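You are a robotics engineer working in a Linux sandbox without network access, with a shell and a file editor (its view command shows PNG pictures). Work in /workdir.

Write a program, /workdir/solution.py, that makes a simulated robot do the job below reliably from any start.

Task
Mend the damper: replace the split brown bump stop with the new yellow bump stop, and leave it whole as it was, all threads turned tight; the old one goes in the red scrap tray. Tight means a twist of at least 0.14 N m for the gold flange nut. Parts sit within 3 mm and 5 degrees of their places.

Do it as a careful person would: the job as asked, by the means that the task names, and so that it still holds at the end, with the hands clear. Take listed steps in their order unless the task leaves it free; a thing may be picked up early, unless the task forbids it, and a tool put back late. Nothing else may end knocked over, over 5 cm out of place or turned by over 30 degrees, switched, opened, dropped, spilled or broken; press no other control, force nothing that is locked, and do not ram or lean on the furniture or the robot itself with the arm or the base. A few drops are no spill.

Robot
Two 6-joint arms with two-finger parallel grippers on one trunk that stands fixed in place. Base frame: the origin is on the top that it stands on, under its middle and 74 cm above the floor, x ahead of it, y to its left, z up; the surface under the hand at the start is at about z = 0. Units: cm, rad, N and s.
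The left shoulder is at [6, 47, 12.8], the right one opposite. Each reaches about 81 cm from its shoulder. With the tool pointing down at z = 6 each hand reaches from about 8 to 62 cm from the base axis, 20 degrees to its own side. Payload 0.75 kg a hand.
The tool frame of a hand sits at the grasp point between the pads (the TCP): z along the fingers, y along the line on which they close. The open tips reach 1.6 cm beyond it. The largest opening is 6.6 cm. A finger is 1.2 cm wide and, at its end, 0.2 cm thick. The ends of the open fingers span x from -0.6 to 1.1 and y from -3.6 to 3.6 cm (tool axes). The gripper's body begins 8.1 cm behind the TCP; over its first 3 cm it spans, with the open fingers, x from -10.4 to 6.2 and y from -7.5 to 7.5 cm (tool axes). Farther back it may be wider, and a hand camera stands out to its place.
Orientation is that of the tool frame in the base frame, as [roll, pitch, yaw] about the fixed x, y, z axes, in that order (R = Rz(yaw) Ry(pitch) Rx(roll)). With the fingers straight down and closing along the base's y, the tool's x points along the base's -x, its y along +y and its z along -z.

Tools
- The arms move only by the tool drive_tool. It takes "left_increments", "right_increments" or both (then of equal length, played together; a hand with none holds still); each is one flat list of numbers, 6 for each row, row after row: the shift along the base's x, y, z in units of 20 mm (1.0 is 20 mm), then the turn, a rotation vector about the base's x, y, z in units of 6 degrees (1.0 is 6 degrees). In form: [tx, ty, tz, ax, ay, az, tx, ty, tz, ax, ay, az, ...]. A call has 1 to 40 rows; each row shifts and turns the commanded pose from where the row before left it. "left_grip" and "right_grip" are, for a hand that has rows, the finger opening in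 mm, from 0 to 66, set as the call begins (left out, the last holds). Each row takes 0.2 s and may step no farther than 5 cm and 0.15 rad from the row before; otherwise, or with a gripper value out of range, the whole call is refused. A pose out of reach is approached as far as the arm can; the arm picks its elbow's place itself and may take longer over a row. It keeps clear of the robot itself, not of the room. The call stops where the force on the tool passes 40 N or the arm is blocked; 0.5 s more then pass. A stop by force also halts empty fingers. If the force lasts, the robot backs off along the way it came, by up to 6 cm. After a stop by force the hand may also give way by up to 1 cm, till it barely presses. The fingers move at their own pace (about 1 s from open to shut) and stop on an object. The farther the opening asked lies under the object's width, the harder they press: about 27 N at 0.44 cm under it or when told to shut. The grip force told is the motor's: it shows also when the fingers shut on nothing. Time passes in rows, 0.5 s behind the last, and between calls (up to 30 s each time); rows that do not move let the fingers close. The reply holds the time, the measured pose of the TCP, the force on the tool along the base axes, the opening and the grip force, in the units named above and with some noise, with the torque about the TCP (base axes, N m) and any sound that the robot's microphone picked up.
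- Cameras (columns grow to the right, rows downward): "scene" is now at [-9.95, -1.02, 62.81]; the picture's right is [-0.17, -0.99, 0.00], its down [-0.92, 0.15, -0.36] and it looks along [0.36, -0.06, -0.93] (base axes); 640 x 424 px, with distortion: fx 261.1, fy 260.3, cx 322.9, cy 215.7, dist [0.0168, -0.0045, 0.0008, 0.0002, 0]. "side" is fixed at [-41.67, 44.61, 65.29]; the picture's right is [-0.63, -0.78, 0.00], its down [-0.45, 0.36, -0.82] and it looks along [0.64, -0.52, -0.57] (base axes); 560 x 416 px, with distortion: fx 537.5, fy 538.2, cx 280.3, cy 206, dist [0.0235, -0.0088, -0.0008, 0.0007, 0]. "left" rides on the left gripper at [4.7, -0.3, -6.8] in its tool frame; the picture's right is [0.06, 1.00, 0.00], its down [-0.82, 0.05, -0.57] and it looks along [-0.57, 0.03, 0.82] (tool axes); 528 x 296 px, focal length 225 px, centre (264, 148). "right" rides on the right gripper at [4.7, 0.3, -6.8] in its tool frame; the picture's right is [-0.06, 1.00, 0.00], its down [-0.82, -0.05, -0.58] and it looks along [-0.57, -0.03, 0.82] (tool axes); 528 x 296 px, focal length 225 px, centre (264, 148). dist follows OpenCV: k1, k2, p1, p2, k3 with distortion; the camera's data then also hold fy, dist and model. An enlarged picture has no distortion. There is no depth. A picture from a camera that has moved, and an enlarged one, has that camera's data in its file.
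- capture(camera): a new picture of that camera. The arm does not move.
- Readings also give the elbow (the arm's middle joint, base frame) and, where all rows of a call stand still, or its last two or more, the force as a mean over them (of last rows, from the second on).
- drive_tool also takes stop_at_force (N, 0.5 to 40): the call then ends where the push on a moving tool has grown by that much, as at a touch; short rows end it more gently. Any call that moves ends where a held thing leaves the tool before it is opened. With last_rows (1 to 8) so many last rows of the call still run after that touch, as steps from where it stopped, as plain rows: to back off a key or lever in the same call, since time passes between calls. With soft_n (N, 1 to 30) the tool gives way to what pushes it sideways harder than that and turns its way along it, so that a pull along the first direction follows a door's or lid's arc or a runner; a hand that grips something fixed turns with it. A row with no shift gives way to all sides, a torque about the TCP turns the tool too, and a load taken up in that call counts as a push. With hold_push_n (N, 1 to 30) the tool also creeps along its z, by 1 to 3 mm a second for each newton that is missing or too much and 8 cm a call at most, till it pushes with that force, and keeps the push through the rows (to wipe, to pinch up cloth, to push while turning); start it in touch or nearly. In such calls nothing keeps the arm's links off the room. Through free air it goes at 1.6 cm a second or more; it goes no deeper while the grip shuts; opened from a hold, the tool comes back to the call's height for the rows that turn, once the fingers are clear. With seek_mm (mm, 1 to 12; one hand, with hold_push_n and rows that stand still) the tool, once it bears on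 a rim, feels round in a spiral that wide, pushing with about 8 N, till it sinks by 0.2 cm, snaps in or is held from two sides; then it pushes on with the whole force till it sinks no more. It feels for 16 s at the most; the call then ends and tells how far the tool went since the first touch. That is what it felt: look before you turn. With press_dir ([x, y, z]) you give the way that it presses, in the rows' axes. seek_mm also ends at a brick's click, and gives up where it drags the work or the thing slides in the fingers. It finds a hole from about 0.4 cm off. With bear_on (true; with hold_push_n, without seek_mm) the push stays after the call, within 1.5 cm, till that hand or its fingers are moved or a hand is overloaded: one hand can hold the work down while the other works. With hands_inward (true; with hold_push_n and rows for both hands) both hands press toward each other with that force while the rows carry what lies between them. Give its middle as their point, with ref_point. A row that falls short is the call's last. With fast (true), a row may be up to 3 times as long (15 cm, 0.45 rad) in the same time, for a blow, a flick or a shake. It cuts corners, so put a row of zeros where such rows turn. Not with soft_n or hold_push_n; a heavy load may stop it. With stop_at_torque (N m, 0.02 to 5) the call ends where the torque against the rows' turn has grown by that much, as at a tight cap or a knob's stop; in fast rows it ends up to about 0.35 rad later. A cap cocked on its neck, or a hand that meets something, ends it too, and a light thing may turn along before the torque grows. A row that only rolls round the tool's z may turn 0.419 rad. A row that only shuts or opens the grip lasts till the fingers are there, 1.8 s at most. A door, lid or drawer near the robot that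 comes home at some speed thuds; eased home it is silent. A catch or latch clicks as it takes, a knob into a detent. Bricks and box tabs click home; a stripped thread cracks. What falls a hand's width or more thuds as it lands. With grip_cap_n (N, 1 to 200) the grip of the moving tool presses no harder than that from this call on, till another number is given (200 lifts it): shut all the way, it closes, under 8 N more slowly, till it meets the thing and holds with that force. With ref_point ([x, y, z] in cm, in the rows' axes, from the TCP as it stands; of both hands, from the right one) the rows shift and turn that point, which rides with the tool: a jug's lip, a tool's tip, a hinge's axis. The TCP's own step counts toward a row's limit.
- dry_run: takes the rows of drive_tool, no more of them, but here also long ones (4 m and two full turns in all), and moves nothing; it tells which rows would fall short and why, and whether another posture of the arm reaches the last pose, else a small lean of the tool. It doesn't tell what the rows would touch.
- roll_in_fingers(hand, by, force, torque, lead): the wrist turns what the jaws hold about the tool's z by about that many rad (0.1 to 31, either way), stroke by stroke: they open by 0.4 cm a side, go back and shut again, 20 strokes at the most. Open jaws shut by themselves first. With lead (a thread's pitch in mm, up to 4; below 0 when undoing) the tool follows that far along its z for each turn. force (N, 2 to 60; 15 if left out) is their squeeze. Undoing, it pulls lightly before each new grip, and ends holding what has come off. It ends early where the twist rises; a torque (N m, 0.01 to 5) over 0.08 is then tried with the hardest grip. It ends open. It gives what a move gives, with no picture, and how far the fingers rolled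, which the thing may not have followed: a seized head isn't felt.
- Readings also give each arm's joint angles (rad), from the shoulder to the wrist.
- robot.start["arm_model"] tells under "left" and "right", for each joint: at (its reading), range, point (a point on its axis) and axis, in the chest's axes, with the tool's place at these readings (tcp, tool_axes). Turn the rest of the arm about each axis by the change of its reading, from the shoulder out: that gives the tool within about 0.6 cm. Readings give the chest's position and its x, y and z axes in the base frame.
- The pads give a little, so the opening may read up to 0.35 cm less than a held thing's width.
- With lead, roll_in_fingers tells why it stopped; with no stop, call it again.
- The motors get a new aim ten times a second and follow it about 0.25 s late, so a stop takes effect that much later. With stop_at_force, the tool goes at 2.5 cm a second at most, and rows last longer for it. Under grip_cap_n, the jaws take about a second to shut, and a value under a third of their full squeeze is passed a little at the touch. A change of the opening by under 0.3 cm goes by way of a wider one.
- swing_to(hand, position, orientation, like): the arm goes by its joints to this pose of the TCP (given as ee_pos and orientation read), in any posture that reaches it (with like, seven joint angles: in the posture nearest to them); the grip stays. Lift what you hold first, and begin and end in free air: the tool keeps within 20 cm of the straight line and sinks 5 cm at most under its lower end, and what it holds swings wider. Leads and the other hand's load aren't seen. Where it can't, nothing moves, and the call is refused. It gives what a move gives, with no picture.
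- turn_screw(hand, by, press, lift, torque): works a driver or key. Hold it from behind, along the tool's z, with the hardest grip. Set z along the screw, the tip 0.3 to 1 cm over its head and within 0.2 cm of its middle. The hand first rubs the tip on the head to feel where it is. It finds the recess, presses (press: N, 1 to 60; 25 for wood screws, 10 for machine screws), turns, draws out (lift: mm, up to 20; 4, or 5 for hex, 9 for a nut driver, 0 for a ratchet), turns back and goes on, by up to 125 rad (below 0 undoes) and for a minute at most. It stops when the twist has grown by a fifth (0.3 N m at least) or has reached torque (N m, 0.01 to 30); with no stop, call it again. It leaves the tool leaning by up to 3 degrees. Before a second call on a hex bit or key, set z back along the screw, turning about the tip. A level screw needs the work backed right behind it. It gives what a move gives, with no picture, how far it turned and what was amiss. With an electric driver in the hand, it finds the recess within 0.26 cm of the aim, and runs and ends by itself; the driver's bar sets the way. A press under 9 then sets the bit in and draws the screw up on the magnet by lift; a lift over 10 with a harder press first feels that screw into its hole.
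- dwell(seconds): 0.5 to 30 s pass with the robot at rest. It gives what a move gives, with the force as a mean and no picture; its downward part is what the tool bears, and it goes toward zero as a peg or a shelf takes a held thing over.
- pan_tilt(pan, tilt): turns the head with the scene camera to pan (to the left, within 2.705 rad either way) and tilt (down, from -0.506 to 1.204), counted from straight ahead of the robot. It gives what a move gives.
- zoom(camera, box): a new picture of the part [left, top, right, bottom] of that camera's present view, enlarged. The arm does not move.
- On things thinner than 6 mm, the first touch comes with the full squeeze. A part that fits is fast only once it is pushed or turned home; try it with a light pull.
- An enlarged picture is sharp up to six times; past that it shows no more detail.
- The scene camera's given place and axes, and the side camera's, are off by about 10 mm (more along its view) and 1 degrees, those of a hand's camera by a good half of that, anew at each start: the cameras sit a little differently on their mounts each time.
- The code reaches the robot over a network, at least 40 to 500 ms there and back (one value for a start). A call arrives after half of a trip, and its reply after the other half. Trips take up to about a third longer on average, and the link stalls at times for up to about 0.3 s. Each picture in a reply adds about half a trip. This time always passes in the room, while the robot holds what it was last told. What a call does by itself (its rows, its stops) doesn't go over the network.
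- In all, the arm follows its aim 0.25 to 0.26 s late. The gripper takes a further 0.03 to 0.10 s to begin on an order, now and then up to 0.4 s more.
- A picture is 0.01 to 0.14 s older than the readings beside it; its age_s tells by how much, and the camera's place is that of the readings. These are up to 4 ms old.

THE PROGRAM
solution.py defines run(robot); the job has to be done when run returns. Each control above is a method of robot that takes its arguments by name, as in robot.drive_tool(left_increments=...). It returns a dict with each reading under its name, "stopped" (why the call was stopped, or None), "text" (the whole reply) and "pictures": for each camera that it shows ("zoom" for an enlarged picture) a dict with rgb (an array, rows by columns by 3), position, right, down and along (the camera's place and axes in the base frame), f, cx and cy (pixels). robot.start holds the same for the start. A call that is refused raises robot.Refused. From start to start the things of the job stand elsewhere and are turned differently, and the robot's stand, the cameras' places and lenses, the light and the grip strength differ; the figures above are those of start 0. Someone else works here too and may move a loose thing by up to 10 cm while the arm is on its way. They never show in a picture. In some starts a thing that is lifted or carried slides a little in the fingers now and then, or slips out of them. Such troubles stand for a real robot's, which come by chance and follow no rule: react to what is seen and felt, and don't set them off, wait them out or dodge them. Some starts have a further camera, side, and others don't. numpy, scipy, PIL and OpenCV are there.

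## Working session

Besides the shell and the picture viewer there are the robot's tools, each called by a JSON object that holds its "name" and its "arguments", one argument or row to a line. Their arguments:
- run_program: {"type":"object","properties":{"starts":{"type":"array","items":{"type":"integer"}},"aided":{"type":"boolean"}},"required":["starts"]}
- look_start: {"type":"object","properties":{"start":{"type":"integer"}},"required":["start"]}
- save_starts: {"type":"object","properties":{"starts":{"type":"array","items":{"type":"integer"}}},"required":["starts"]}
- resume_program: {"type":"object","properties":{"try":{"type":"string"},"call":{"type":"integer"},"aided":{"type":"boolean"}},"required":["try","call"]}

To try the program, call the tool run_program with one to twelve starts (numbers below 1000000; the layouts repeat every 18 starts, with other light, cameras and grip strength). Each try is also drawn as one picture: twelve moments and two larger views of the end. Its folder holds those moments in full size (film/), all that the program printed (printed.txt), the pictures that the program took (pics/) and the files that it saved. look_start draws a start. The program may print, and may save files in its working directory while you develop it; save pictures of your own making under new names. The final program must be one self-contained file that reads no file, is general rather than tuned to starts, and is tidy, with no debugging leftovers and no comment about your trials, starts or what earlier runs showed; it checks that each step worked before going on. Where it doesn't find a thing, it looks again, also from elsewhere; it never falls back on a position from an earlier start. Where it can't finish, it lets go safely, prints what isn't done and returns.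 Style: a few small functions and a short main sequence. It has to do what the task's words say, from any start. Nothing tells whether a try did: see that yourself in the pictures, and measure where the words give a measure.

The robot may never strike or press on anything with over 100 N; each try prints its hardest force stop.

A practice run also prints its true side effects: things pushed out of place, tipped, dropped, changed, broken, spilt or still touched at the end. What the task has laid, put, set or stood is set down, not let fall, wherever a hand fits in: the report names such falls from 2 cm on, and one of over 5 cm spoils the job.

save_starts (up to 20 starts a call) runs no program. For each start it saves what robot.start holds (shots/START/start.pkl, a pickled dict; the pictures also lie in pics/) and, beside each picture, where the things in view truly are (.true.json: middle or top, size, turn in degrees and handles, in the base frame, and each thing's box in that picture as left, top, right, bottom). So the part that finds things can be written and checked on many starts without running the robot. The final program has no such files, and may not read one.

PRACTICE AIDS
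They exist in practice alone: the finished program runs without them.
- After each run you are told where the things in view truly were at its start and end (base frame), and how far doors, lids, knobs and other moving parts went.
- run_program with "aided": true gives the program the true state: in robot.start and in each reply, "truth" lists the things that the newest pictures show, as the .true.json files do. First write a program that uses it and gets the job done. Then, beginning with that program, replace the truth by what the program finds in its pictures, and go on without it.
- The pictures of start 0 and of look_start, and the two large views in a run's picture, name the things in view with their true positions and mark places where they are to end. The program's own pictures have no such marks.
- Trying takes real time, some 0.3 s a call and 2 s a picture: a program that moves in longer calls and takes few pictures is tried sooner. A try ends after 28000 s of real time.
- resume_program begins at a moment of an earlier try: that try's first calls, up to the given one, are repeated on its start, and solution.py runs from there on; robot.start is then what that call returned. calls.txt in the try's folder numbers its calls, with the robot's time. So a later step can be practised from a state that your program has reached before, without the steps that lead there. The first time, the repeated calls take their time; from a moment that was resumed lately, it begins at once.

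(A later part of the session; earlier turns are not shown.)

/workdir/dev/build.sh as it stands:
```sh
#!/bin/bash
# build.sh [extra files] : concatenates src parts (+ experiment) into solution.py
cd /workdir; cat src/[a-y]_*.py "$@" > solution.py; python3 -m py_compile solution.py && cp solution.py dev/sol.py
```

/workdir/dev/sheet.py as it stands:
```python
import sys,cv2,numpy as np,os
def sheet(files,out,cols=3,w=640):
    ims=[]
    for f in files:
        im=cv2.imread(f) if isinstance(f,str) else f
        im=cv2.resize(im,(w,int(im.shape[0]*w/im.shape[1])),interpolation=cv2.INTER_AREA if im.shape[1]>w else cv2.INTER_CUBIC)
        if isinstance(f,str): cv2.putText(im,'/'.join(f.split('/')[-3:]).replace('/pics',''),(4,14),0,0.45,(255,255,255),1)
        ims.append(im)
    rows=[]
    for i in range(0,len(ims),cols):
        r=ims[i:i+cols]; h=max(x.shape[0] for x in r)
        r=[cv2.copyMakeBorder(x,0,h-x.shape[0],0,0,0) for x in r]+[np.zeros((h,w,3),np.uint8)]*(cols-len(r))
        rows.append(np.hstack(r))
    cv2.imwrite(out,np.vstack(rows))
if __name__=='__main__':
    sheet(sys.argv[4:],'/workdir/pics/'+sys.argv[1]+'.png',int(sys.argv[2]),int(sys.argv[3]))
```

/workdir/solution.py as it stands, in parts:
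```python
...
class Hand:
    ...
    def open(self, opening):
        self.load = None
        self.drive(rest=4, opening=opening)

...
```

{"name": "run_program", "arguments": {
  "starts": [36,37,38,39,40,41,48,49,50,51,52,53]
}}

```text
start 36: the program ran to its end; ended at 656 s after 404 calls; force stops 0; side effects: none; picture: runs/031_start36/film.png
truly, at the start (base frame, cm): yellow bump stop middle [25.5, -19.5, 2.8], turned -28.0 degrees; top mount middle [18.0, 0.0, 9.2], turned -90.0 degrees; gold flange nut middle [18.0, 0.0, 10.9], turned -90.0 degrees; split brown bump stop middle [18.0, 0.0, 4.6], turned -90.0 degrees; scrap top [19.5, 24.0, 0.4], turned -90.0 degrees; leaflet middle [45.5, -11.2, 13.3], turned -74.0 degrees; red scrap tray middle [19.5, 24.0, 1.8], turned -90.0 degrees
truly, at the end (base frame, cm): yellow bump stop middle [18.0, 0.0, 4.6], turned -31.0 degrees; top mount middle [18.0, 0.0, 9.2], turned -90.0 degrees; gold flange nut middle [18.0, 0.0, 10.9], turned 19.0 degrees; split brown bump stop middle [18.3, 26.0, 3.2], turned -138.0 degrees; scrap top [19.5, 24.1, 0.4], turned -90.0 degrees; red scrap tray middle [19.5, 24.1, 1.8], turned -90.0 degrees; leaflet middle [45.5, -11.2, 13.3], turned -74.0 degrees; carton of spacers middle [50.5, 52.0, 2.1], turned -83.0 degrees; carton of bushes middle [59.5, 43.0, 1.8], turned -92.0 degrees; carton of split pins middle [59.0, -42.0, 1.5], turned -94.0 degrees

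start 37: the program ran to its end; ended at 726 s after 459 calls; force stops 0; side effects: none; picture: runs/031_start37/film.png
truly, at the start (base frame, cm): yellow bump stop middle [16.5, -20.5, 2.8], turned -179.0 degrees; top mount middle [18.0, -10.0, 9.2], turned -90.0 degrees; gold flange nut middle [18.0, -10.0, 10.9], turned -90.0 degrees; split brown bump stop middle [18.0, -10.0, 4.6], turned -90.0 degrees; scrap top [19.5, 14.0, 0.4], turned -90.0 degrees; carton of spacers middle [50.5, 42.0, 2.1], turned -83.0 degrees; carton of gaiters middle [59.0, 44.0, 1.5], turned -87.0 degrees; leaflet middle [38.6, -1.2, 13.3], turned -89.0 degrees; carton of bushes middle [59.5, 33.0, 1.8], turned -92.0 degrees; carton of split pins middle [59.0, -52.0, 1.5], turned -94.0 degrees
truly, at the end (base frame, cm): yellow bump stop middle [18.0, -10.0, 4.6], turned -175.0 degrees; top mount middle [18.0, -10.0, 9.2], turned -91.0 degrees; gold flange nut middle [18.0, -10.0, 10.9], turned -109.0 degrees; split brown bump stop middle [19.4, 15.7, 3.2], turned -29.0 degrees; scrap top [19.5, 14.0, 0.4], turned -90.0 degrees; red scrap tray middle [19.5, 14.0, 1.8], turned -90.0 degrees; leaflet middle [38.6, -1.2, 13.3], turned -89.0 degrees; carton of spacers middle [50.5, 42.0, 2.1], turned -83.0 degrees; carton of bushes middle [59.5, 33.0, 1.8], turned -92.0 degrees
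screw_on: the nut is not where it should be

start 38: the program ran to its end; ended at 618 s after 403 calls; force stops 0; side effects: none; picture: runs/031_start38/film.png
truly, at the start (base frame, cm): yellow bump stop middle [27.3, -6.1, 2.8], turned 126.0 degrees; top mount middle [18.0, -10.0, 9.2], turned -90.0 degrees; gold flange nut middle [18.0, -10.0, 10.9], turned -90.0 degrees; split brown bump stop middle [18.0, -10.0, 4.6], turned -90.0 degrees; scrap top [19.5, 14.0, 0.4], turned -90.0 degrees; leaflet middle [50.0, -8.7, 13.3], turned -88.0 degrees; red scrap tray middle [19.5, 14.0, 1.8], turned -90.0 degrees; carton of bushes middle [59.5, 33.0, 1.8], turned -92.0 degrees; carton of spacers middle [50.5, 42.0, 2.1], turned -83.0 degrees
truly, at the end (base frame, cm): yellow bump stop middle [18.0, -10.0, 4.6], turned 93.0 degrees; top mount middle [18.0, -10.0, 9.2], turned -90.0 degrees; gold flange nut middle [18.0, -10.0, 10.9], turned 74.0 degrees; split brown bump stop middle [17.9, 11.8, 3.2], turned -48.0 degrees; scrap top [19.6, 13.9, 0.4], turned -90.0 degrees; red scrap tray middle [19.6, 13.9, 1.8], turned -90.0 degrees; leaflet middle [50.0, -8.7, 13.3], turned -88.0 degrees; carton of spacers middle [50.5, 42.0, 2.1], turned -83.0 degrees; carton of bushes middle [59.5, 33.0, 1.8], turned -92.0 degrees

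start 39: the program ran to its end; ended at 612 s after 434 calls; force stops 0; side effects: none; picture: runs/031_start39/film.png
truly, at the start (base frame, cm): yellow bump stop middle [3.7, -24.2, 2.8], turned -179.0 degrees; top mount middle [23.0, -5.0, 9.2], turned -90.0 degrees; gold flange nut middle [23.0, -5.0, 10.9], turned -90.0 degrees; split brown bump stop middle [23.0, -5.0, 4.6], turned -90.0 degrees; scrap top [24.5, 19.0, 0.4], turned -90.0 degrees; red scrap tray middle [24.5, 19.0, 1.8], turned -90.0 degrees; leaflet middle [55.7, -0.2, 13.3], turned -83.0 degrees
truly, at the end (base frame, cm): yellow bump stop middle [23.0, -5.0, 4.6], turned 180.0 degrees; top mount middle [23.0, -5.0, 9.2], turned -91.0 degrees; gold flange nut middle [23.0, -5.0, 10.9], turned 128.0 degrees; split brown bump stop middle [23.2, 18.4, 3.2], turned -62.0 degrees; scrap top [24.5, 19.0, 0.4], turned -90.0 degrees; red scrap tray middle [24.5, 19.0, 1.8], turned -90.0 degrees; leaflet middle [55.7, -0.2, 13.3], turned -83.0 degrees; carton of spacers middle [55.5, 47.0, 2.1], turned -83.0 degrees

start 40: the program ran to its end; ended at 710 s after 389 calls; force stops 0; side effects: none; picture: runs/031_start40/film.png
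truly, at the start (base frame, cm): yellow bump stop middle [0.1, -13.2, 2.8], turned -63.0 degrees; top mount middle [18.0, -10.0, 9.2], turned -90.0 degrees; gold flange nut middle [18.0, -10.0, 10.9], turned -90.0 degrees; split brown bump stop middle [18.0, -10.0, 4.6], turned -90.0 degrees; scrap top [19.5, 14.0, 0.4], turned -90.0 degrees; carton of spacers middle [50.5, 42.0, 2.1], turned -83.0 degrees; leaflet middle [52.2, -6.9, 13.3], turned -91.0 degrees; carton of gaiters middle [59.0, 44.0, 1.5], turned -87.0 degrees; carton of bushes middle [59.5, 33.0, 1.8], turned -92.0 degrees
truly, at the end (base frame, cm): yellow bump stop middle [18.0, -10.0, 4.6], turned -19.0 degrees; top mount middle [18.0, -10.0, 9.2], turned -91.0 degrees; gold flange nut middle [18.0, -10.0, 10.9], turned 13.0 degrees; split brown bump stop middle [20.1, 14.7, 3.2], turned -45.0 degrees; scrap top [19.6, 13.9, 0.4], turned -90.0 degrees; red scrap tray middle [19.6, 13.9, 1.8], turned -90.0 degrees; leaflet middle [52.2, -6.9, 13.3], turned -91.0 degrees; carton of spacers middle [50.5, 42.0, 2.1], turned -83.0 degrees; carton of bushes middle [59.5, 33.0, 1.8], turned -92.0 degrees

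start 41: the program ran to its end; ended at 704 s after 403 calls; force stops 0; side effects: none; picture: runs/031_start41/film.png
truly, at the start (base frame, cm): yellow bump stop middle [23.3, 4.6, 2.8], turned -135.0 degrees; top mount middle [23.0, -5.0, 9.2], turned -90.0 degrees; gold flange nut middle [23.0, -5.0, 10.9], turned -90.0 degrees; split brown bump stop middle [23.0, -5.0, 4.6], turned -90.0 degrees; scrap top [24.5, 19.0, 0.4], turned -90.0 degrees; red scrap tray middle [24.5, 19.0, 1.8], turned -90.0 degrees; leaflet middle [54.3, 5.7, 13.3], turned -73.0 degrees
truly, at the end (base frame, cm): yellow bump stop middle [23.0, -5.0, 4.6], turned 132.0 degrees; top mount middle [23.0, -5.0, 9.2], turned -91.0 degrees; gold flange nut middle [23.0, -5.0, 10.9], turned 70.0 degrees; split brown bump stop middle [23.6, 19.1, 3.2], turned -46.0 degrees; scrap top [24.5, 19.0, 0.4], turned -90.0 degrees; red scrap tray middle [24.5, 19.0, 1.8], turned -90.0 degrees; leaflet middle [54.3, 5.7, 13.3], turned -73.0 degrees; carton of spacers middle [55.5, 47.0, 2.1], turned -83.0 degrees

start 48: the program ran to its end; ended at 809 s after 426 calls; force stops 0; side effects: none; picture: runs/031_start48/film.png
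truly, at the start (base frame, cm): yellow bump stop middle [7.2, -14.2, 2.8], turned 28.0 degrees; top mount middle [23.0, -10.0, 9.2], turned -90.0 degrees; gold flange nut middle [23.0, -10.0, 10.9], turned -90.0 degrees; split brown bump stop middle [23.0, -10.0, 4.6], turned -90.0 degrees; scrap top [24.5, 14.0, 0.4], turned -90.0 degrees; leaflet middle [46.3, -10.7, 13.3], turned -98.0 degrees; carton of spacers middle [55.5, 42.0, 2.1], turned -83.0 degrees; carton of gaiters middle [64.0, 44.0, 1.5], turned -87.0 degrees; carton of bushes middle [64.5, 33.0, 1.8], turned -92.0 degrees; red scrap tray middle [24.5, 14.0, 1.8], turned -90.0 degrees; carton of split pins middle [64.0, -52.0, 1.5], turned -94.0 degrees
truly, at the end (base frame, cm): yellow bump stop middle [23.0, -10.0, 4.6], turned 12.0 degrees; top mount middle [23.0, -10.0, 9.2], turned -91.0 degrees; gold flange nut middle [23.0, -10.0, 10.9], turned -53.0 degrees; split brown bump stop middle [23.7, 13.4, 3.2], turned -49.0 degrees; scrap top [24.6, 13.9, 0.4], turned -90.0 degrees; red scrap tray middle [24.6, 13.9, 1.8], turned -90.0 degrees; leaflet middle [46.3, -10.7, 13.3], turned -98.0 degrees; carton of spacers middle [55.5, 42.0, 2.1], turned -83.0 degrees
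refit: the mount is not where it should be

start 49: the program ran to its end; ended at 613 s after 420 calls; force stops 0; side effects: none; picture: runs/031_start49/film.png
truly, at the start (base frame, cm): yellow bump stop middle [21.1, -24.4, 2.8], turned 105.0 degrees; top mount middle [18.0, -10.0, 9.2], turned -90.0 degrees; gold flange nut middle [18.0, -10.0, 10.9], turned -90.0 degrees; split brown bump stop middle [18.0, -10.0, 4.6], turned -90.0 degrees; scrap top [19.5, 14.0, 0.4], turned -90.0 degrees; leaflet middle [40.7, -5.1, 13.3], turned -93.0 degrees; red scrap tray middle [19.5, 14.0, 1.8], turned -90.0 degrees; carton of split pins middle [59.0, -52.0, 1.5], turned -94.0 degrees
truly, at the end (base frame, cm): yellow bump stop middle [18.0, -10.0, 4.6], turned 108.0 degrees; top mount middle [18.0, -10.1, 9.2], turned -91.0 degrees; gold flange nut middle [18.0, -10.0, 10.9], turned 134.0 degrees; split brown bump stop middle [20.3, 16.2, 3.2], turned -53.0 degrees; scrap top [19.6, 13.9, 0.4], turned -90.0 degrees; red scrap tray middle [19.6, 13.9, 1.8], turned -90.0 degrees; leaflet middle [40.7, -5.1, 13.3], turned -93.0 degrees; carton of spacers middle [50.5, 42.0, 2.1], turned -83.0 degrees; carton of bushes middle [59.5, 33.0, 1.8], turned -92.0 degrees; carton of gaiters middle [59.0, 44.0, 1.5], turned -87.0 degrees
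lay_aside: the mount slipped out of the fingers

start 50: the program ran to its end; ended at 666 s after 410 calls; force stops 0; side effects: none; picture: runs/031_start50/film.png
truly, at the start (base frame, cm): yellow bump stop middle [14.4, -17.4, 2.8], turned 143.0 degrees; top mount middle [13.0, -5.0, 9.2], turned -90.0 degrees; gold flange nut middle [13.0, -5.0, 10.9], turned -90.0 degrees; split brown bump stop middle [13.0, -5.0, 4.6], turned -90.0 degrees; scrap top [14.5, 19.0, 0.4], turned -90.0 degrees; leaflet middle [42.9, 8.1, 13.3], turned -88.0 degrees; red scrap tray middle [14.5, 19.0, 1.8], turned -90.0 degrees
truly, at the end (base frame, cm): yellow bump stop middle [13.0, -5.0, 4.6], turned 145.0 degrees; top mount middle [13.0, -5.0, 9.2], turned -91.0 degrees; gold flange nut middle [13.0, -5.0, 10.9], turned 22.0 degrees; split brown bump stop middle [15.4, 18.0, 3.2], turned -93.0 degrees; scrap top [14.5, 18.9, 0.4], turned -90.0 degrees; leaflet middle [42.9, 8.1, 13.3], turned -88.0 degrees; red scrap tray middle [14.5, 18.9, 1.8], turned -90.0 degrees; carton of spacers middle [45.5, 47.0, 2.1], turned -83.0 degrees; carton of bushes middle [54.5, 38.0, 1.8], turned -92.0 degrees; carton of split pins middle [54.0, -47.0, 1.5], turned -94.0 degrees; carton of gaiters middle [54.0, 49.0, 1.5], turned -87.0 degrees

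start 51: the program ran to its end; ended at 672 s after 498 calls; force stops 0; side effects: none; picture: runs/031_start51/film.png
truly, at the start (base frame, cm): yellow bump stop middle [14.1, -19.7, 2.8], turned 118.0 degrees; top mount middle [18.0, 0.0, 9.2], turned -90.0 degrees; gold flange nut middle [18.0, 0.0, 10.9], turned -90.0 degrees; split brown bump stop middle [18.0, 0.0, 4.6], turned -90.0 degrees; scrap top [19.5, 24.0, 0.4], turned -90.0 degrees; leaflet middle [50.7, 8.4, 13.3], turned -100.0 degrees; red scrap tray middle [19.5, 24.0, 1.8], turned -90.0 degrees
truly, at the end (base frame, cm): yellow bump stop middle [18.0, 0.0, 4.6], turned 114.0 degrees; top mount middle [18.0, 0.0, 9.2], turned -90.0 degrees; gold flange nut middle [18.0, 0.0, 10.9], turned -38.0 degrees; split brown bump stop middle [18.2, 26.6, 3.2], turned -155.0 degrees; scrap top [19.5, 24.0, 0.4], turned -90.0 degrees; red scrap tray middle [19.5, 24.0, 1.8], turned -90.0 degrees; leaflet middle [50.7, 8.4, 13.3], turned -100.0 degrees; carton of spacers middle [50.5, 52.0, 2.1], turned -83.0 degrees; carton of bushes middle [59.5, 43.0, 1.8], turned -92.0 degrees; carton of split pins middle [59.0, -42.0, 1.5], turned -94.0 degrees
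screw_on: the nut slipped out of the fingers

start 52: the program ran to its end; ended at 747 s after 471 calls; force stops 0; side effects: none; picture: runs/031_start52/film.png
truly, at the start (base frame, cm): yellow bump stop middle [9.1, -21.0, 2.8], turned -157.0 degrees; top mount middle [23.0, -5.0, 9.2], turned -90.0 degrees; gold flange nut middle [23.0, -5.0, 10.9], turned -90.0 degrees; split brown bump stop middle [23.0, -5.0, 4.6], turned -90.0 degrees; scrap top [24.5, 19.0, 0.4], turned -90.0 degrees; red scrap tray middle [24.5, 19.0, 1.8], turned -90.0 degrees; leaflet middle [53.3, -14.5, 13.3], turned -103.0 degrees
truly, at the end (base frame, cm): yellow bump stop middle [23.0, -4.9, 4.6], turned -132.0 degrees; top mount middle [23.0, -5.0, 9.2], turned -91.0 degrees; gold flange nut middle [23.0, -5.0, 10.9], turned 130.0 degrees; split brown bump stop middle [23.3, 19.7, 3.2], turned -71.0 degrees; scrap top [24.5, 19.0, 0.4], turned -90.0 degrees; red scrap tray middle [24.5, 19.0, 1.8], turned -90.0 degrees; leaflet middle [53.3, -14.5, 13.3], turned -103.0 degrees
lay_aside: the mount slipped out of the fingers

start 53: the program ran to its end; ended at 596 s after 439 calls; force stops 0; side effects: none; picture: runs/031_start53/film.png
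truly, at the start (base frame, cm): yellow bump stop middle [21.6, -18.7, 2.8], turned 91.0 degrees; top mount middle [18.0, -10.0, 9.2], turned -90.0 degrees; gold flange nut middle [18.0, -10.0, 10.9], turned -90.0 degrees; split brown bump stop middle [18.0, -10.0, 4.6], turned -90.0 degrees; scrap top [19.5, 14.0, 0.4], turned -90.0 degrees; leaflet middle [45.4, -19.3, 13.3], turned -105.0 degrees; carton of spacers middle [50.5, 42.0, 2.1], turned -83.0 degrees; carton of gaiters middle [59.0, 44.0, 1.5], turned -87.0 degrees; carton of bushes middle [59.5, 33.0, 1.8], turned -92.0 degrees
truly, at the end (base frame, cm): yellow bump stop middle [18.0, -10.0, 4.6], turned 159.0 degrees; top mount middle [18.0, -10.0, 9.2], turned -91.0 degrees; gold flange nut middle [18.0, -10.0, 10.9], turned -108.0 degrees; split brown bump stop middle [21.1, 15.0, 3.2], turned -19.0 degrees; scrap top [19.6, 13.9, 0.4], turned -90.0 degrees; leaflet middle [45.4, -19.3, 13.3], turned -105.0 degrees; red scrap tray middle [19.6, 13.9, 1.8], turned -90.0 degrees; carton of spacers middle [50.5, 42.0, 2.1], turned -83.0 degrees; carton of bushes middle [59.5, 33.0, 1.8], turned -92.0 degrees
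```

```bash
cd /workdir; cp -r src dev/src_v3; for s in 37 48 49 51 52; do echo "=== $s"; grep -m1 -B9 -A22 "TROUBLE" runs/031_start$s/trace.txt | grep -v "choose_\|NOT TINT" | cut -c1-135; done
```

```text
=== 37
[293 426s] > lift right nut
[298 436s]    fit95 nut_s 0.84 [  4.93 -17.35  -0.54] h-1 s3
[298 436s]    survey right nut   [  4.93 -17.35  -0.54] h-1 s3 {}
[300 438s]    fit96 nut_s 0.87 [-0.07 -0.03  0.5   0.1   0.03  0.02]
[302 440s]    fit97 nut_s 0.01 [ 0.22 -0.13  0.02 -0.01  0.01 -0.54]
[302 440s] TROUBLE in lift right nut the nut is not where it should be
[302 440s] TROUBLE in fetch right nut the nut is not where it should be
[302 440s] TROUBLE in screw_on nut the nut is not where it should be
[302 440s] > draw_back 
[311 458s]    fit98 nut_s 0.52 [-1.45 -0.06  1.64 -0.72  0.22 18.74]
[313 462s]    fit99 nut_s 0.58 [  0.25   0.03  -1.25   0.87   0.53 -31.17]
[313 462s]    recheck right nut ['mount', 'yellow stop'] {}
[313 462s] > screw_on nut
[313 462s] > fetch right nut
[315 462s]    fit100 nut_s 0.88 [ 10.87 -16.84   0.34] h1 s3
[315 462s]    find nut [ 11.04 -16.95  -0.14] h1 s3 {}
[315 462s] > lift right nut
[319 469s]    fit101 nut_s 0.88 [ 10.71 -16.81  -0.15] h3 s3
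[319 469s]    survey right nut   [ 10.71 -16.81  -0.15] h3 s3 {}
[321 471s]    fit102 nut_s 0.91 [-0.11 -0.05  0.16 -0.02  0.22  0.48]
[323 473s]    fit103 nut_s 0.93 [-0.24 -0.05  0.04 -0.08  0.14 -0.12]
[325 474s]    fit104 nut_s 0.95 [-0.16 -0.04  0.02 -0.09  0.09  0.13]
=== 48
[225 427s] > lift right mount
[229 435s]    fit75 mount 1.00 [ 14.6  -23.19   0.25] h165 s2
[229 435s]    survey right mount   [ 14.6  -23.19   0.25] h165 s2 {}
[231 437s]    fit76 mount 0.98 [ 0.01 -0.04 -0.01 -0.1  -0.23  0.03]
[233 439s]    fit77 mount 0.25 [-0.82  1.8   0.78  0.72 -0.16  1.55]
[233 439s] TROUBLE in lift right mount the mount is not where it should be
[233 439s] TROUBLE in fetch right mount the mount is not where it should be
[233 439s] TROUBLE in refit mount the mount is not where it should be
[233 439s] > draw_back 
[241 456s]    fit78 mount 0.33 [-0.12 -0.06 -2.88 -0.84 -1.36 46.29]
[241 456s]    fit79 mount 0.29 [  0.98   0.3    0.64   1.79   2.18 -89.57]
[241 456s]    fit80 mount 0.27 [  0.7    0.45  -0.53   1.94   1.79 -88.63]
[243 460s]    fit81 mount 0.36 [ -0.47  -0.51   0.27   0.25   1.08 -30.23]
[243 460s]    fit82 mount 0.41 [ -0.69  -0.74  -0.62   0.62   0.52 -19.91]
[243 460s]    fit83 mount 0.40 [ -0.73  -0.76  -1.94   0.69   0.28 -17.93]
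[243 460s]    recheck right mount ['yellow stop'] {}
[243 460s] > refit mount
[243 460s] > fetch right mount
[245 460s]    fit84 mount 1.00 [ 15.01 -17.46  -0.7 ] h169 s1
[245 460s]    find mount [ 14.62 -17.21   0.28] h169 s1 {}
[245 460s] > lift right mount
[249 471s]    fit85 mount 1.00 [ 14.28 -17.11   0.3 ] h166 s2
[249 471s]    survey right mount   [ 14.28 -17.11   0.3 ] h166 s2 {}
[251 473s]    fit86 mount 0.99 [-0.02 -0.04 -0.04 -0.1  -0.32 -0.02]
=== 49
[129 179s]    fit40 <lamb 0.82 [-0.03  0.   -0.17 -0.05  0.16  0.03]
[129 179s]    fit41 mount 0.99 [-0.01 -0.01  0.16 -0.02 -0.    0.03]
[129 179s]    inspect right mount 8.0 0.0
[131 183s]    fit42 <lamb 0.89 [-0.26  0.03  0.26  0.18 -0.04  0.2 ]
[133 185s]    fit43 <lamb 0.88 [-0.17  0.01  0.09  0.15  0.39  0.19]
[136 189s]    close_on mount  4.73 32.7 [ -0.02   0.08  -2.44   0.33  -0.15 179.91]
[138 192s]    free_spot right [ 11.75 -24.75  -0.14]
[138 192s] > set_down right 
[141 198s] TROUBLE in set_down right  the mount slipped out of the fingers
[141 198s] TROUBLE in lay_aside mount the mount slipped out of the fingers
[141 198s] > draw_back 
[142 199s] STOP stopped in row 3 (right hand): the held thing left the tool; the commanded pose is now the measured one [26.95, 23.46, 
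[150 213s]    fit44 mount 0.34 [-1.53  0.31  0.95 -0.06  0.28 -0.62]
[150 213s]    fit45 mount 0.28 [-1.74  0.35 -0.22 -0.07  0.11 -0.76]
[150 213s]    fit46 mount 0.32 [  0.27   1.08   0.55   2.54   2.91 -77.98]
[152 217s]    fit47 mount 0.53 [ -0.4   -0.79   0.89   0.76   0.22 -18.58]
[152 217s]    fit48 mount 0.54 [ -0.34  -0.75  -0.61   0.77   0.21 -18.56]
[152 217s]    fit49 mount 0.52 [ -0.27  -0.7   -2.13   0.71   0.15 -19.02]
[152 217s]    recheck right mount ['brown stop'] {}
[152 217s] > lay_aside mount
[152 217s] > fetch right mount
[154 217s]    fit50 mount 1.00 [ 11.46 -24.56  -0.43] h3 s1
[154 217s]    find mount [ 11.37 -24.45  -0.14] h3 s1 {}
[154 217s] > lift right mount
[159 225s]    fit51 mount 1.00 [ 11.1  -24.54   0.02] h4 s3
[159 225s]    survey right mount   [ 11.1  -24.54   0.02] h4 s3 {}
[161 226s]    fit52 mount 1.00 [-0.09  0.04  0.03  0.21  0.06  0.13]
=== 51
[315 393s]    fit98 nut_s 0.92 [ 26.19 -26.68   0.16] h13 s2
[315 393s]    survey right nut   [ 26.19 -26.68   0.16] h13 s2 {}
[317 394s]    fit99 nut_s 0.91 [-0.01 -0.06 -0.17 -0.14  0.13  0.62]
[319 395s]    fit100 nut_s 0.88 [ 0.05 -0.12  0.02 -0.21 -0.08  0.06]
[321 396s]    fit101 nut_s 0.87 [ 0.05 -0.15 -0.01 -0.21  0.1   0.86]
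[323 400s]    close_on nut  1.6 32.4 [ 0.    0.04 -1.95  0.29 -0.12 -0.12]
[323 400s] > put_on right nut
[324 402s] SOUND heard: thud
[324 402s] TROUBLE in put_on right nut the nut slipped out of the fingers
[324 402s] TROUBLE in screw_on nut the nut slipped out of the fingers
[324 402s] > draw_back 
[325 403s] STOP stopped in row 1 (right hand): the held thing left the tool; the commanded pose is now the measured one [27.11, 23.29, 
[332 414s]    fit102 nut_s 0.56 [-1.52  0.17  1.8   0.41 -0.34 19.43]
[334 416s]    fit103 nut_s 0.52 [  0.28   0.61  -1.4   -0.56   0.49 -20.59]
[334 416s]    recheck right nut ['mount', 'yellow stop'] {}
[334 416s] > screw_on nut
[334 416s] > fetch right nut
[336 416s]    fit104 nut_s 0.95 [ 25.78 -26.99  -1.01] h20 s2
[336 416s]    find nut [ 25.26 -26.57  -0.05] h20 s2 {}
[336 416s] > lift right nut
[340 424s]    fit105 nut_s 0.89 [ 25.95 -26.85   0.16] h17 s2
[340 424s]    survey right nut   [ 25.95 -26.85   0.16] h17 s2 {}
[342 425s]    fit106 nut_s 0.95 [ 0.05 -0.   -0.12 -0.35 -0.15 -1.4 ]
[344 426s]    fit107 nut_s 0.91 [-0.01 -0.13  0.04 -0.2  -0.08 -0.15]
[346 428s]    fit108 nut_s 0.91 [ 0.02 -0.09 -0.06 -0.27 -0.09  0.38]
=== 52
[144 223s]    fit43 <lamb 0.96 [ 0.1  -0.02  0.01 -0.   -0.13 -0.1 ]
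[146 227s]    close_on mount  4.73 32.9 [-0.    0.09 -2.52  0.11 -0.1  -0.1 ]
[148 230s]    free_spot right [ 26.   -31.75   0.09]
[148 230s] > set_down right 
[153 239s]    fit44 mount 1.00 [ 0.08 -0.09 -0.06 -0.12 -0.35  0.13]
[153 239s]    check_load  True [ 0.08  0.   -2.58 -0.01 -0.45  0.03]
[154 242s] STOP stopped in row 3 (right hand): the held thing left the tool; the commanded pose is now the measured one [26.92, 23.61, 
[154 242s] TROUBLE in set_down right  the mount slipped out of the fingers
[154 242s] TROUBLE in lay_aside mount the mount slipped out of the fingers
[154 242s] > draw_back 
[162 257s]    fit45 mount 0.35 [-1.69  0.    0.64  0.02  0.15  0.31]
[162 257s]    fit46 mount 0.23 [-0.72 -0.99 -1.4   1.19 -0.8  49.38]
[162 257s]    fit47 mount 0.15 [ -0.93   1.42   0.12  -0.44   0.58 -49.5 ]
[164 261s]    fit48 mount 0.52 [-0.64 -0.71  0.85  0.09 -0.03 -8.4 ]
[164 261s]    fit49 mount 0.52 [-0.67 -0.69 -0.64  0.08 -0.03 -8.42]
[164 261s]    fit50 mount 0.52 [ -0.69  -0.68  -2.12  -0.27   0.04 -19.95]
[164 261s]    recheck right mount ['brown stop'] {}
[164 261s] > lay_aside mount
[164 261s] > fetch right mount
[166 261s]    fit51 mount 1.00 [ 25.56 -32.01  -0.17] h3 s1
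[166 261s]    find mount [ 25.41 -31.87   0.09] h3 s1 {}
[166 261s] > lift right mount
[170 271s]    fit52 mount 1.00 [ 26.07 -31.73   0.1 ] h-0 s2
[170 271s]    survey right mount   [ 26.07 -31.73   0.1 ] h-0 s2 {}
[173 274s]    fit53 mount 1.00 [ 0.04  0.02  0.03  0.03 -0.3  -0.05]
[176 276s]    fit54 mount 1.00 [ 0.04 -0.11 -0.02 -0.04 -0.12 -0.16]
```

```bash
cd /workdir && grep -H "slipped\|slid" runs/0[23]*/printed.txt | sed 's/runs\///; s/\/printed.txt//' | awk '{$1=$1};1' | sort | cut -c1-110; echo; grep -h "STOP" runs/031*/trace.txt runs/029*/trace.txt | sed 's/.*STOP//; s/row [0-9]*/row/' | cut -c1-75 | sed 's/[0-9.]\+/N/g' | sort | uniq -c | sort -rn | head; grep -h "SLOW" runs/031*/trace.txt | awk '{print $4}' | sort -n | tail -3
```

```text
020_start9:the mount slipped out of the fingers
021_start4:screw_on: the nut has slid in the fingers
021_start7:screw_on: the nut has slid in the fingers
027_start20:refit: the yellow stop slipped out of the fingers
027_start21:refit: the yellow stop slipped out of the fingers
027_start26:refit: the mount slipped out of the fingers
027_start26:refit: the mount slipped out of the fingers
029_start32:lay_aside: the nut slipped out of the fingers
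029_start32:lay_aside: the nut slipped out of the fingers
029_start43:lay_aside: the nut slipped out of the fingers
029_start46:lay_aside: the mount slipped out of the fingers
029_start47:lay_aside: the nut slipped out of the fingers
031_start49:lay_aside: the mount slipped out of the fingers
031_start51:screw_on: the nut slipped out of the fingers
031_start52:lay_aside: the mount slipped out of the fingers

     25  stopped in row (right hand): the torque grew by the amount asked; the comm
      8  stopped in row (right hand): the held thing left the tool; the commanded p
      6  stopped in row (right hand): it sank and bears again, or is held from two 
```

View /workdir/runs/031_start52/film.png

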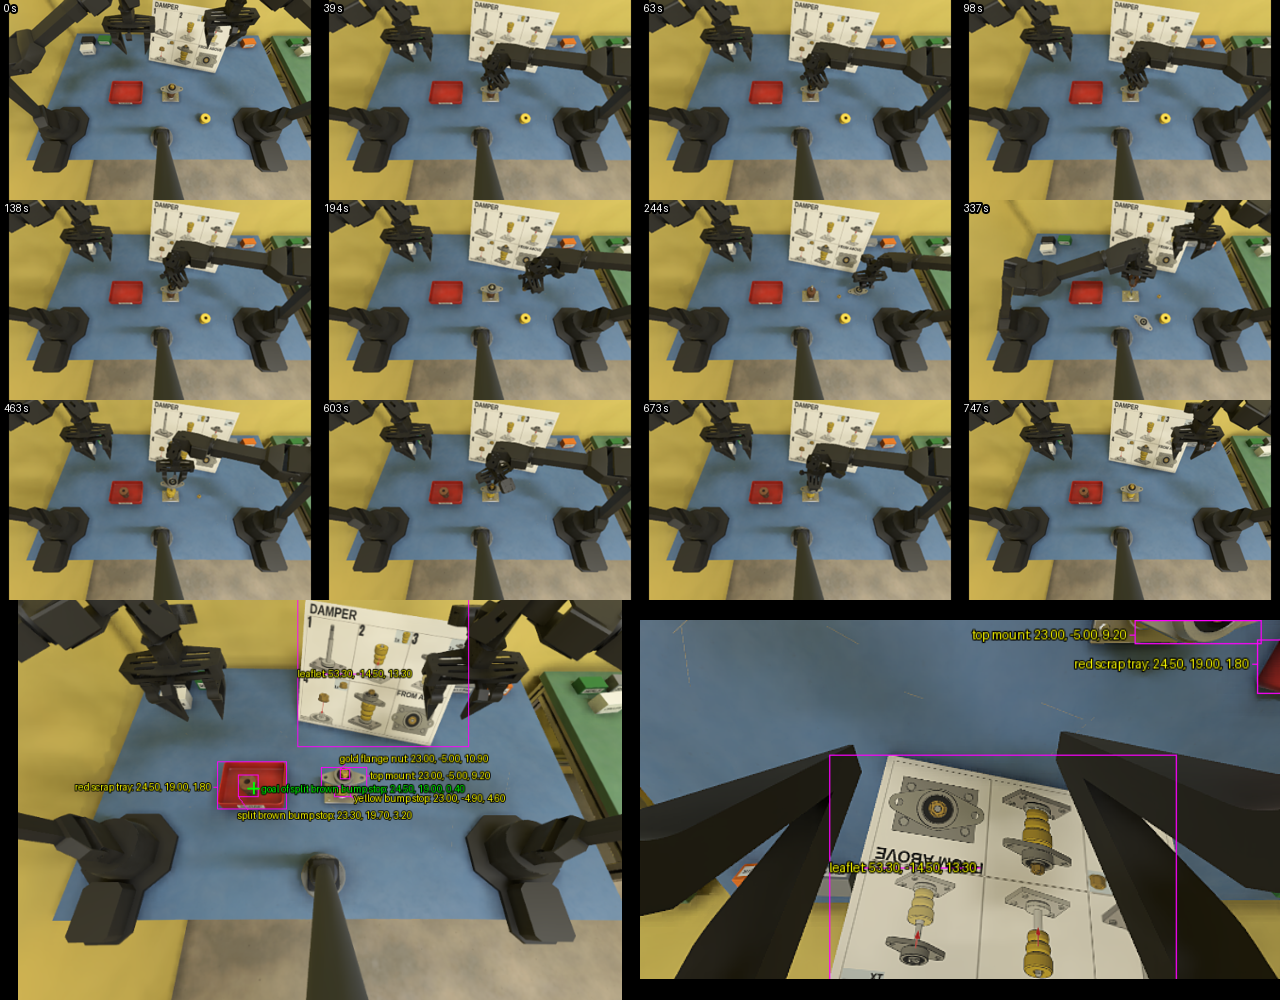

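```bash
cd /workdir && ls runs/031_start52/film | head -20; ls pics | head -40; python3 - <<'EOF'
import cv2,glob
f=sorted(glob.glob('runs/031_start52/film/*'))
im=cv2.imread([x for x in f if 'scene' in x or 1][3]); print(f[3],im.shape)
EOF
grep -l "" runs/00[0-3]*/printed.txt | head; ls runs/000*/pics runs/001*/pics | head -40
```

```text
00_0s.png
01_39s.png
02_63s.png
03_98s.png
04_138s.png
05_194s.png
06_244s.png
07_337s.png
08_463s.png
09_603s.png
10_673s.png
11_747s.png
a.png
b.png
s1.png
sheet0.png
sheet1.png
t-4a.png
t-4b.png
t-6a.png
t-6b.png
t-8a.png
t-8b.png
t0.png
t1.png
t2.png
t3.png
t4.png
runs/031_start52/film/03_98s.png (400, 640, 3)
runs/002_start1/printed.txt
runs/003_start0/printed.txtls: cannot access 'runs/000*/pics': No such file or directory
ls: cannot access 'runs/001*/pics': No such file or directory
```

```bash
cd /workdir && ls runs | head -8; ls runs/002_start1/pics runs/003_start0/pics | grep png | head -40; python3 dev/sheet.py a 3 600 $(ls runs/002_start1/pics/*zoom.png | head -6)
```

```text
002_start1
003_start0
004_start0
005_start0
006_start0
006_start1
006_start12
006_start15
000_left.png
000_right.png
000_scene.png
000_side.png
001_zoom.png
002_zoom.png
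003_zoom.png
004_zoom.png
005_zoom.png
006_zoom.png
007_zoom.png
008_zoom.png
009_side.png
000_left.png
000_right.png
000_scene.png
000_side.png
009_right.png
010_scene.png
016_right.png
017_zoom.png
041_right.png
043_right.png
044_zoom.png
045_scene.png
046_side.png
```

View /workdir/pics/a.png

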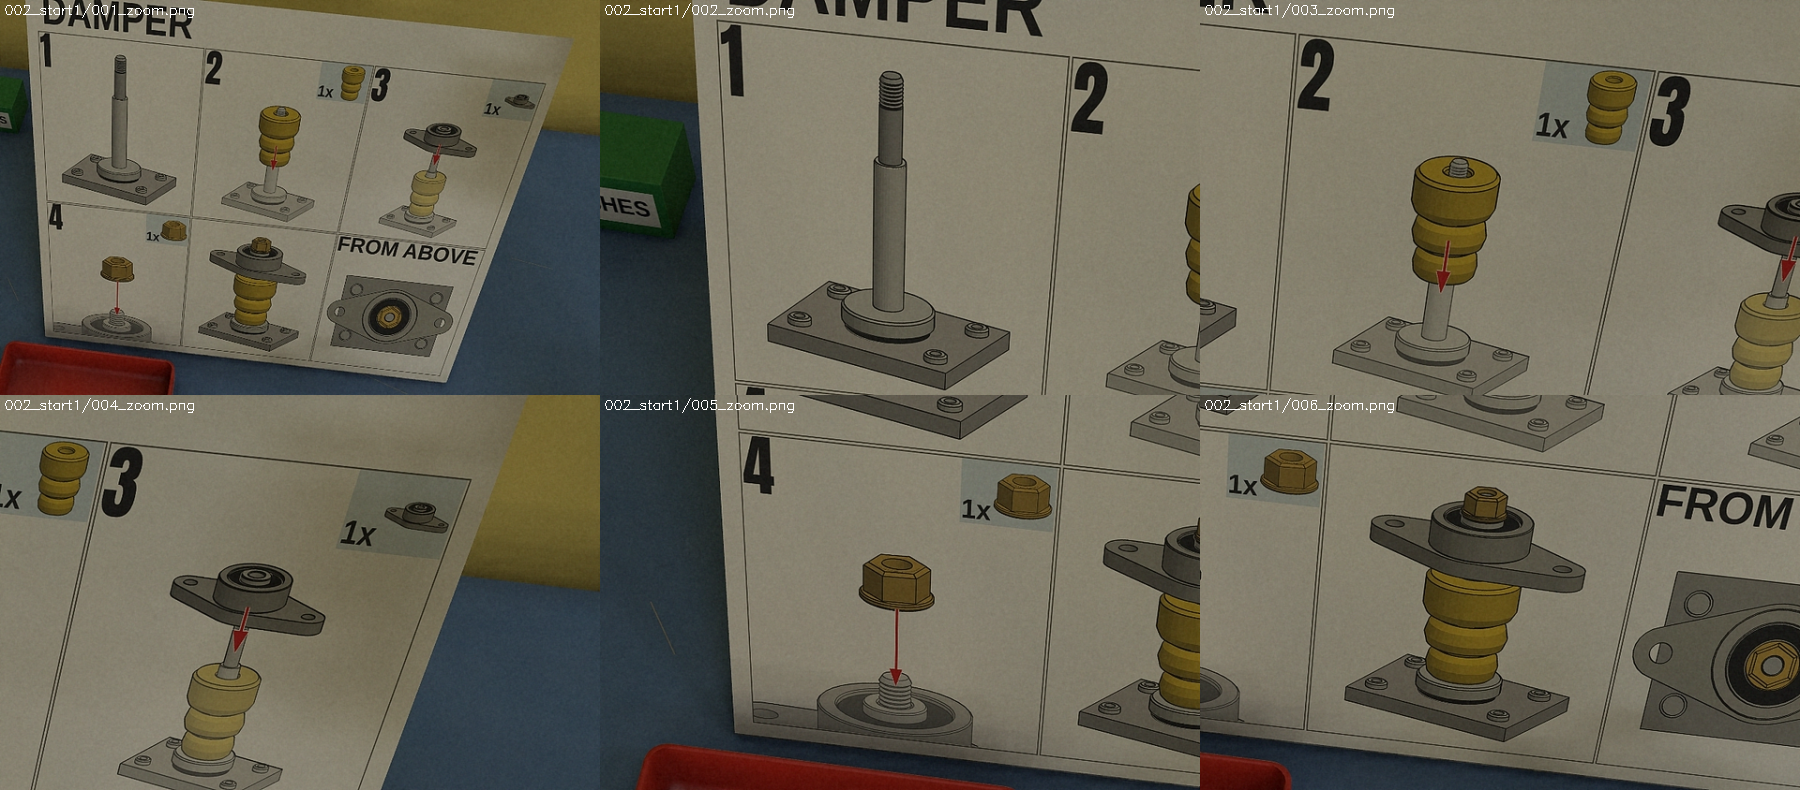

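```bash
cd /workdir && dev/build.sh && awk 'length>120{print FILENAME": "FNR": "length": "$0}' src/*.py; python3 -m pyflakes solution.py 2>&1 | head; python3 - <<'EOF'
import ast,collections
t=ast.parse(open('solution.py').read()); use=collections.Counter()
for n in ast.walk(t):
    if isinstance(n,ast.Name) and isinstance(n.ctx,ast.Load): use[n.id]+=1
    if isinstance(n,ast.Attribute) and isinstance(n.ctx,ast.Load): use[n.attr]+=1
for n in ast.walk(t):
    if isinstance(n,(ast.FunctionDef,ast.ClassDef)) and not use[n.name] and not n.name.startswith('__'): print('unused def',n.name)
    if isinstance(n,ast.Name) and isinstance(n.ctx,ast.Store) and not use[n.id]: print('unused name',n.id,n.lineno)
    if isinstance(n,ast.Attribute) and isinstance(n.ctx,ast.Store) and not use[n.attr]: print('unused attr',n.attr,n.lineno)
    if isinstance(n,ast.FunctionDef):
        loc={m.id for m in ast.walk(n) if isinstance(m,ast.Name) and isinstance(m.ctx,ast.Load)}
        for a in n.args.args:
            if a.arg not in loc and a.arg!='self': print('unused arg',n.name,a.arg)
        if n.end_lineno-n.lineno>26: print('long',n.name,n.end_lineno-n.lineno)
        if not ast.get_docstring(n) and n.end_lineno-n.lineno>7: print('no doc',n.name,n.end_lineno-n.lineno)
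EOF
grep -n "^# ---" -B3 solution.py | cut -c1-90
```

```text
src/b_shapes.py: 97: 121:         near, far, back = (np.array([x, side * (opening / 2 + y), 1.6]) for x, y in ((0.77, 0), (-0.2, 0), (0.77, 0.22)))
src/e_find.py: 76: 121:     return np.reshape([(foot[0] + z / 2, foot[1], z) for foot in feet if foot[0] < 45 for z in range(0, 28, 4)], (-1, 3))
python3.13: No module named pyflakes
no doc mount_shape 11
unused arg foot_shape eye
unused def run
no doc run 11
no doc __init__ 10
no doc __init__ 9
no doc __init__ 9
no doc __init__ 13
no doc find_damper 10
no doc grip_on_rod 12
long put_on 35
no doc refit 8
no doc screw_on 20
unused name _ 446
unused name _ 541
unused name _ 912
unused name _ 938
unused name _ 988
unused name _ 1067
unused name _ 1086
unused name _ 1118
unused name _ 881
unused name _ 178
unused name _ 174
61-    return (angle + period / 2) % period - period / 2
62-
63-
64:# ---------------------------------------------------------------- shapes
--
178-    return [carry(at, body) for _, body in shape(np.array([5.0, 0.0, 30.0]))]
179-
180-
181:# ---------------------------------------------------------------- seeing
--
312-    return [int(round(b)) for b in np.r_[middle - half, middle + half]]
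313-
314-
315:# ---------------------------------------------------------------- the head and the ha
--
511-        raise Trouble(f"the {self.side} camera does not show its fingers")
512-
513-
514:# ---------------------------------------------------------------- finding things on t
--
593-    return cv2.distanceTransform(bare, cv2.DIST_L2, 3) * CELL
594-
595-
596:# ---------------------------------------------------------------- the damper and its 
--
749-                    return
750-
751-
752:# ---------------------------------------------------------------- handling the parts
--
1014-            raise Trouble(f"the {part.name} has slid in the fingers")
1015-
1016-
1017:# ---------------------------------------------------------------- the job
```

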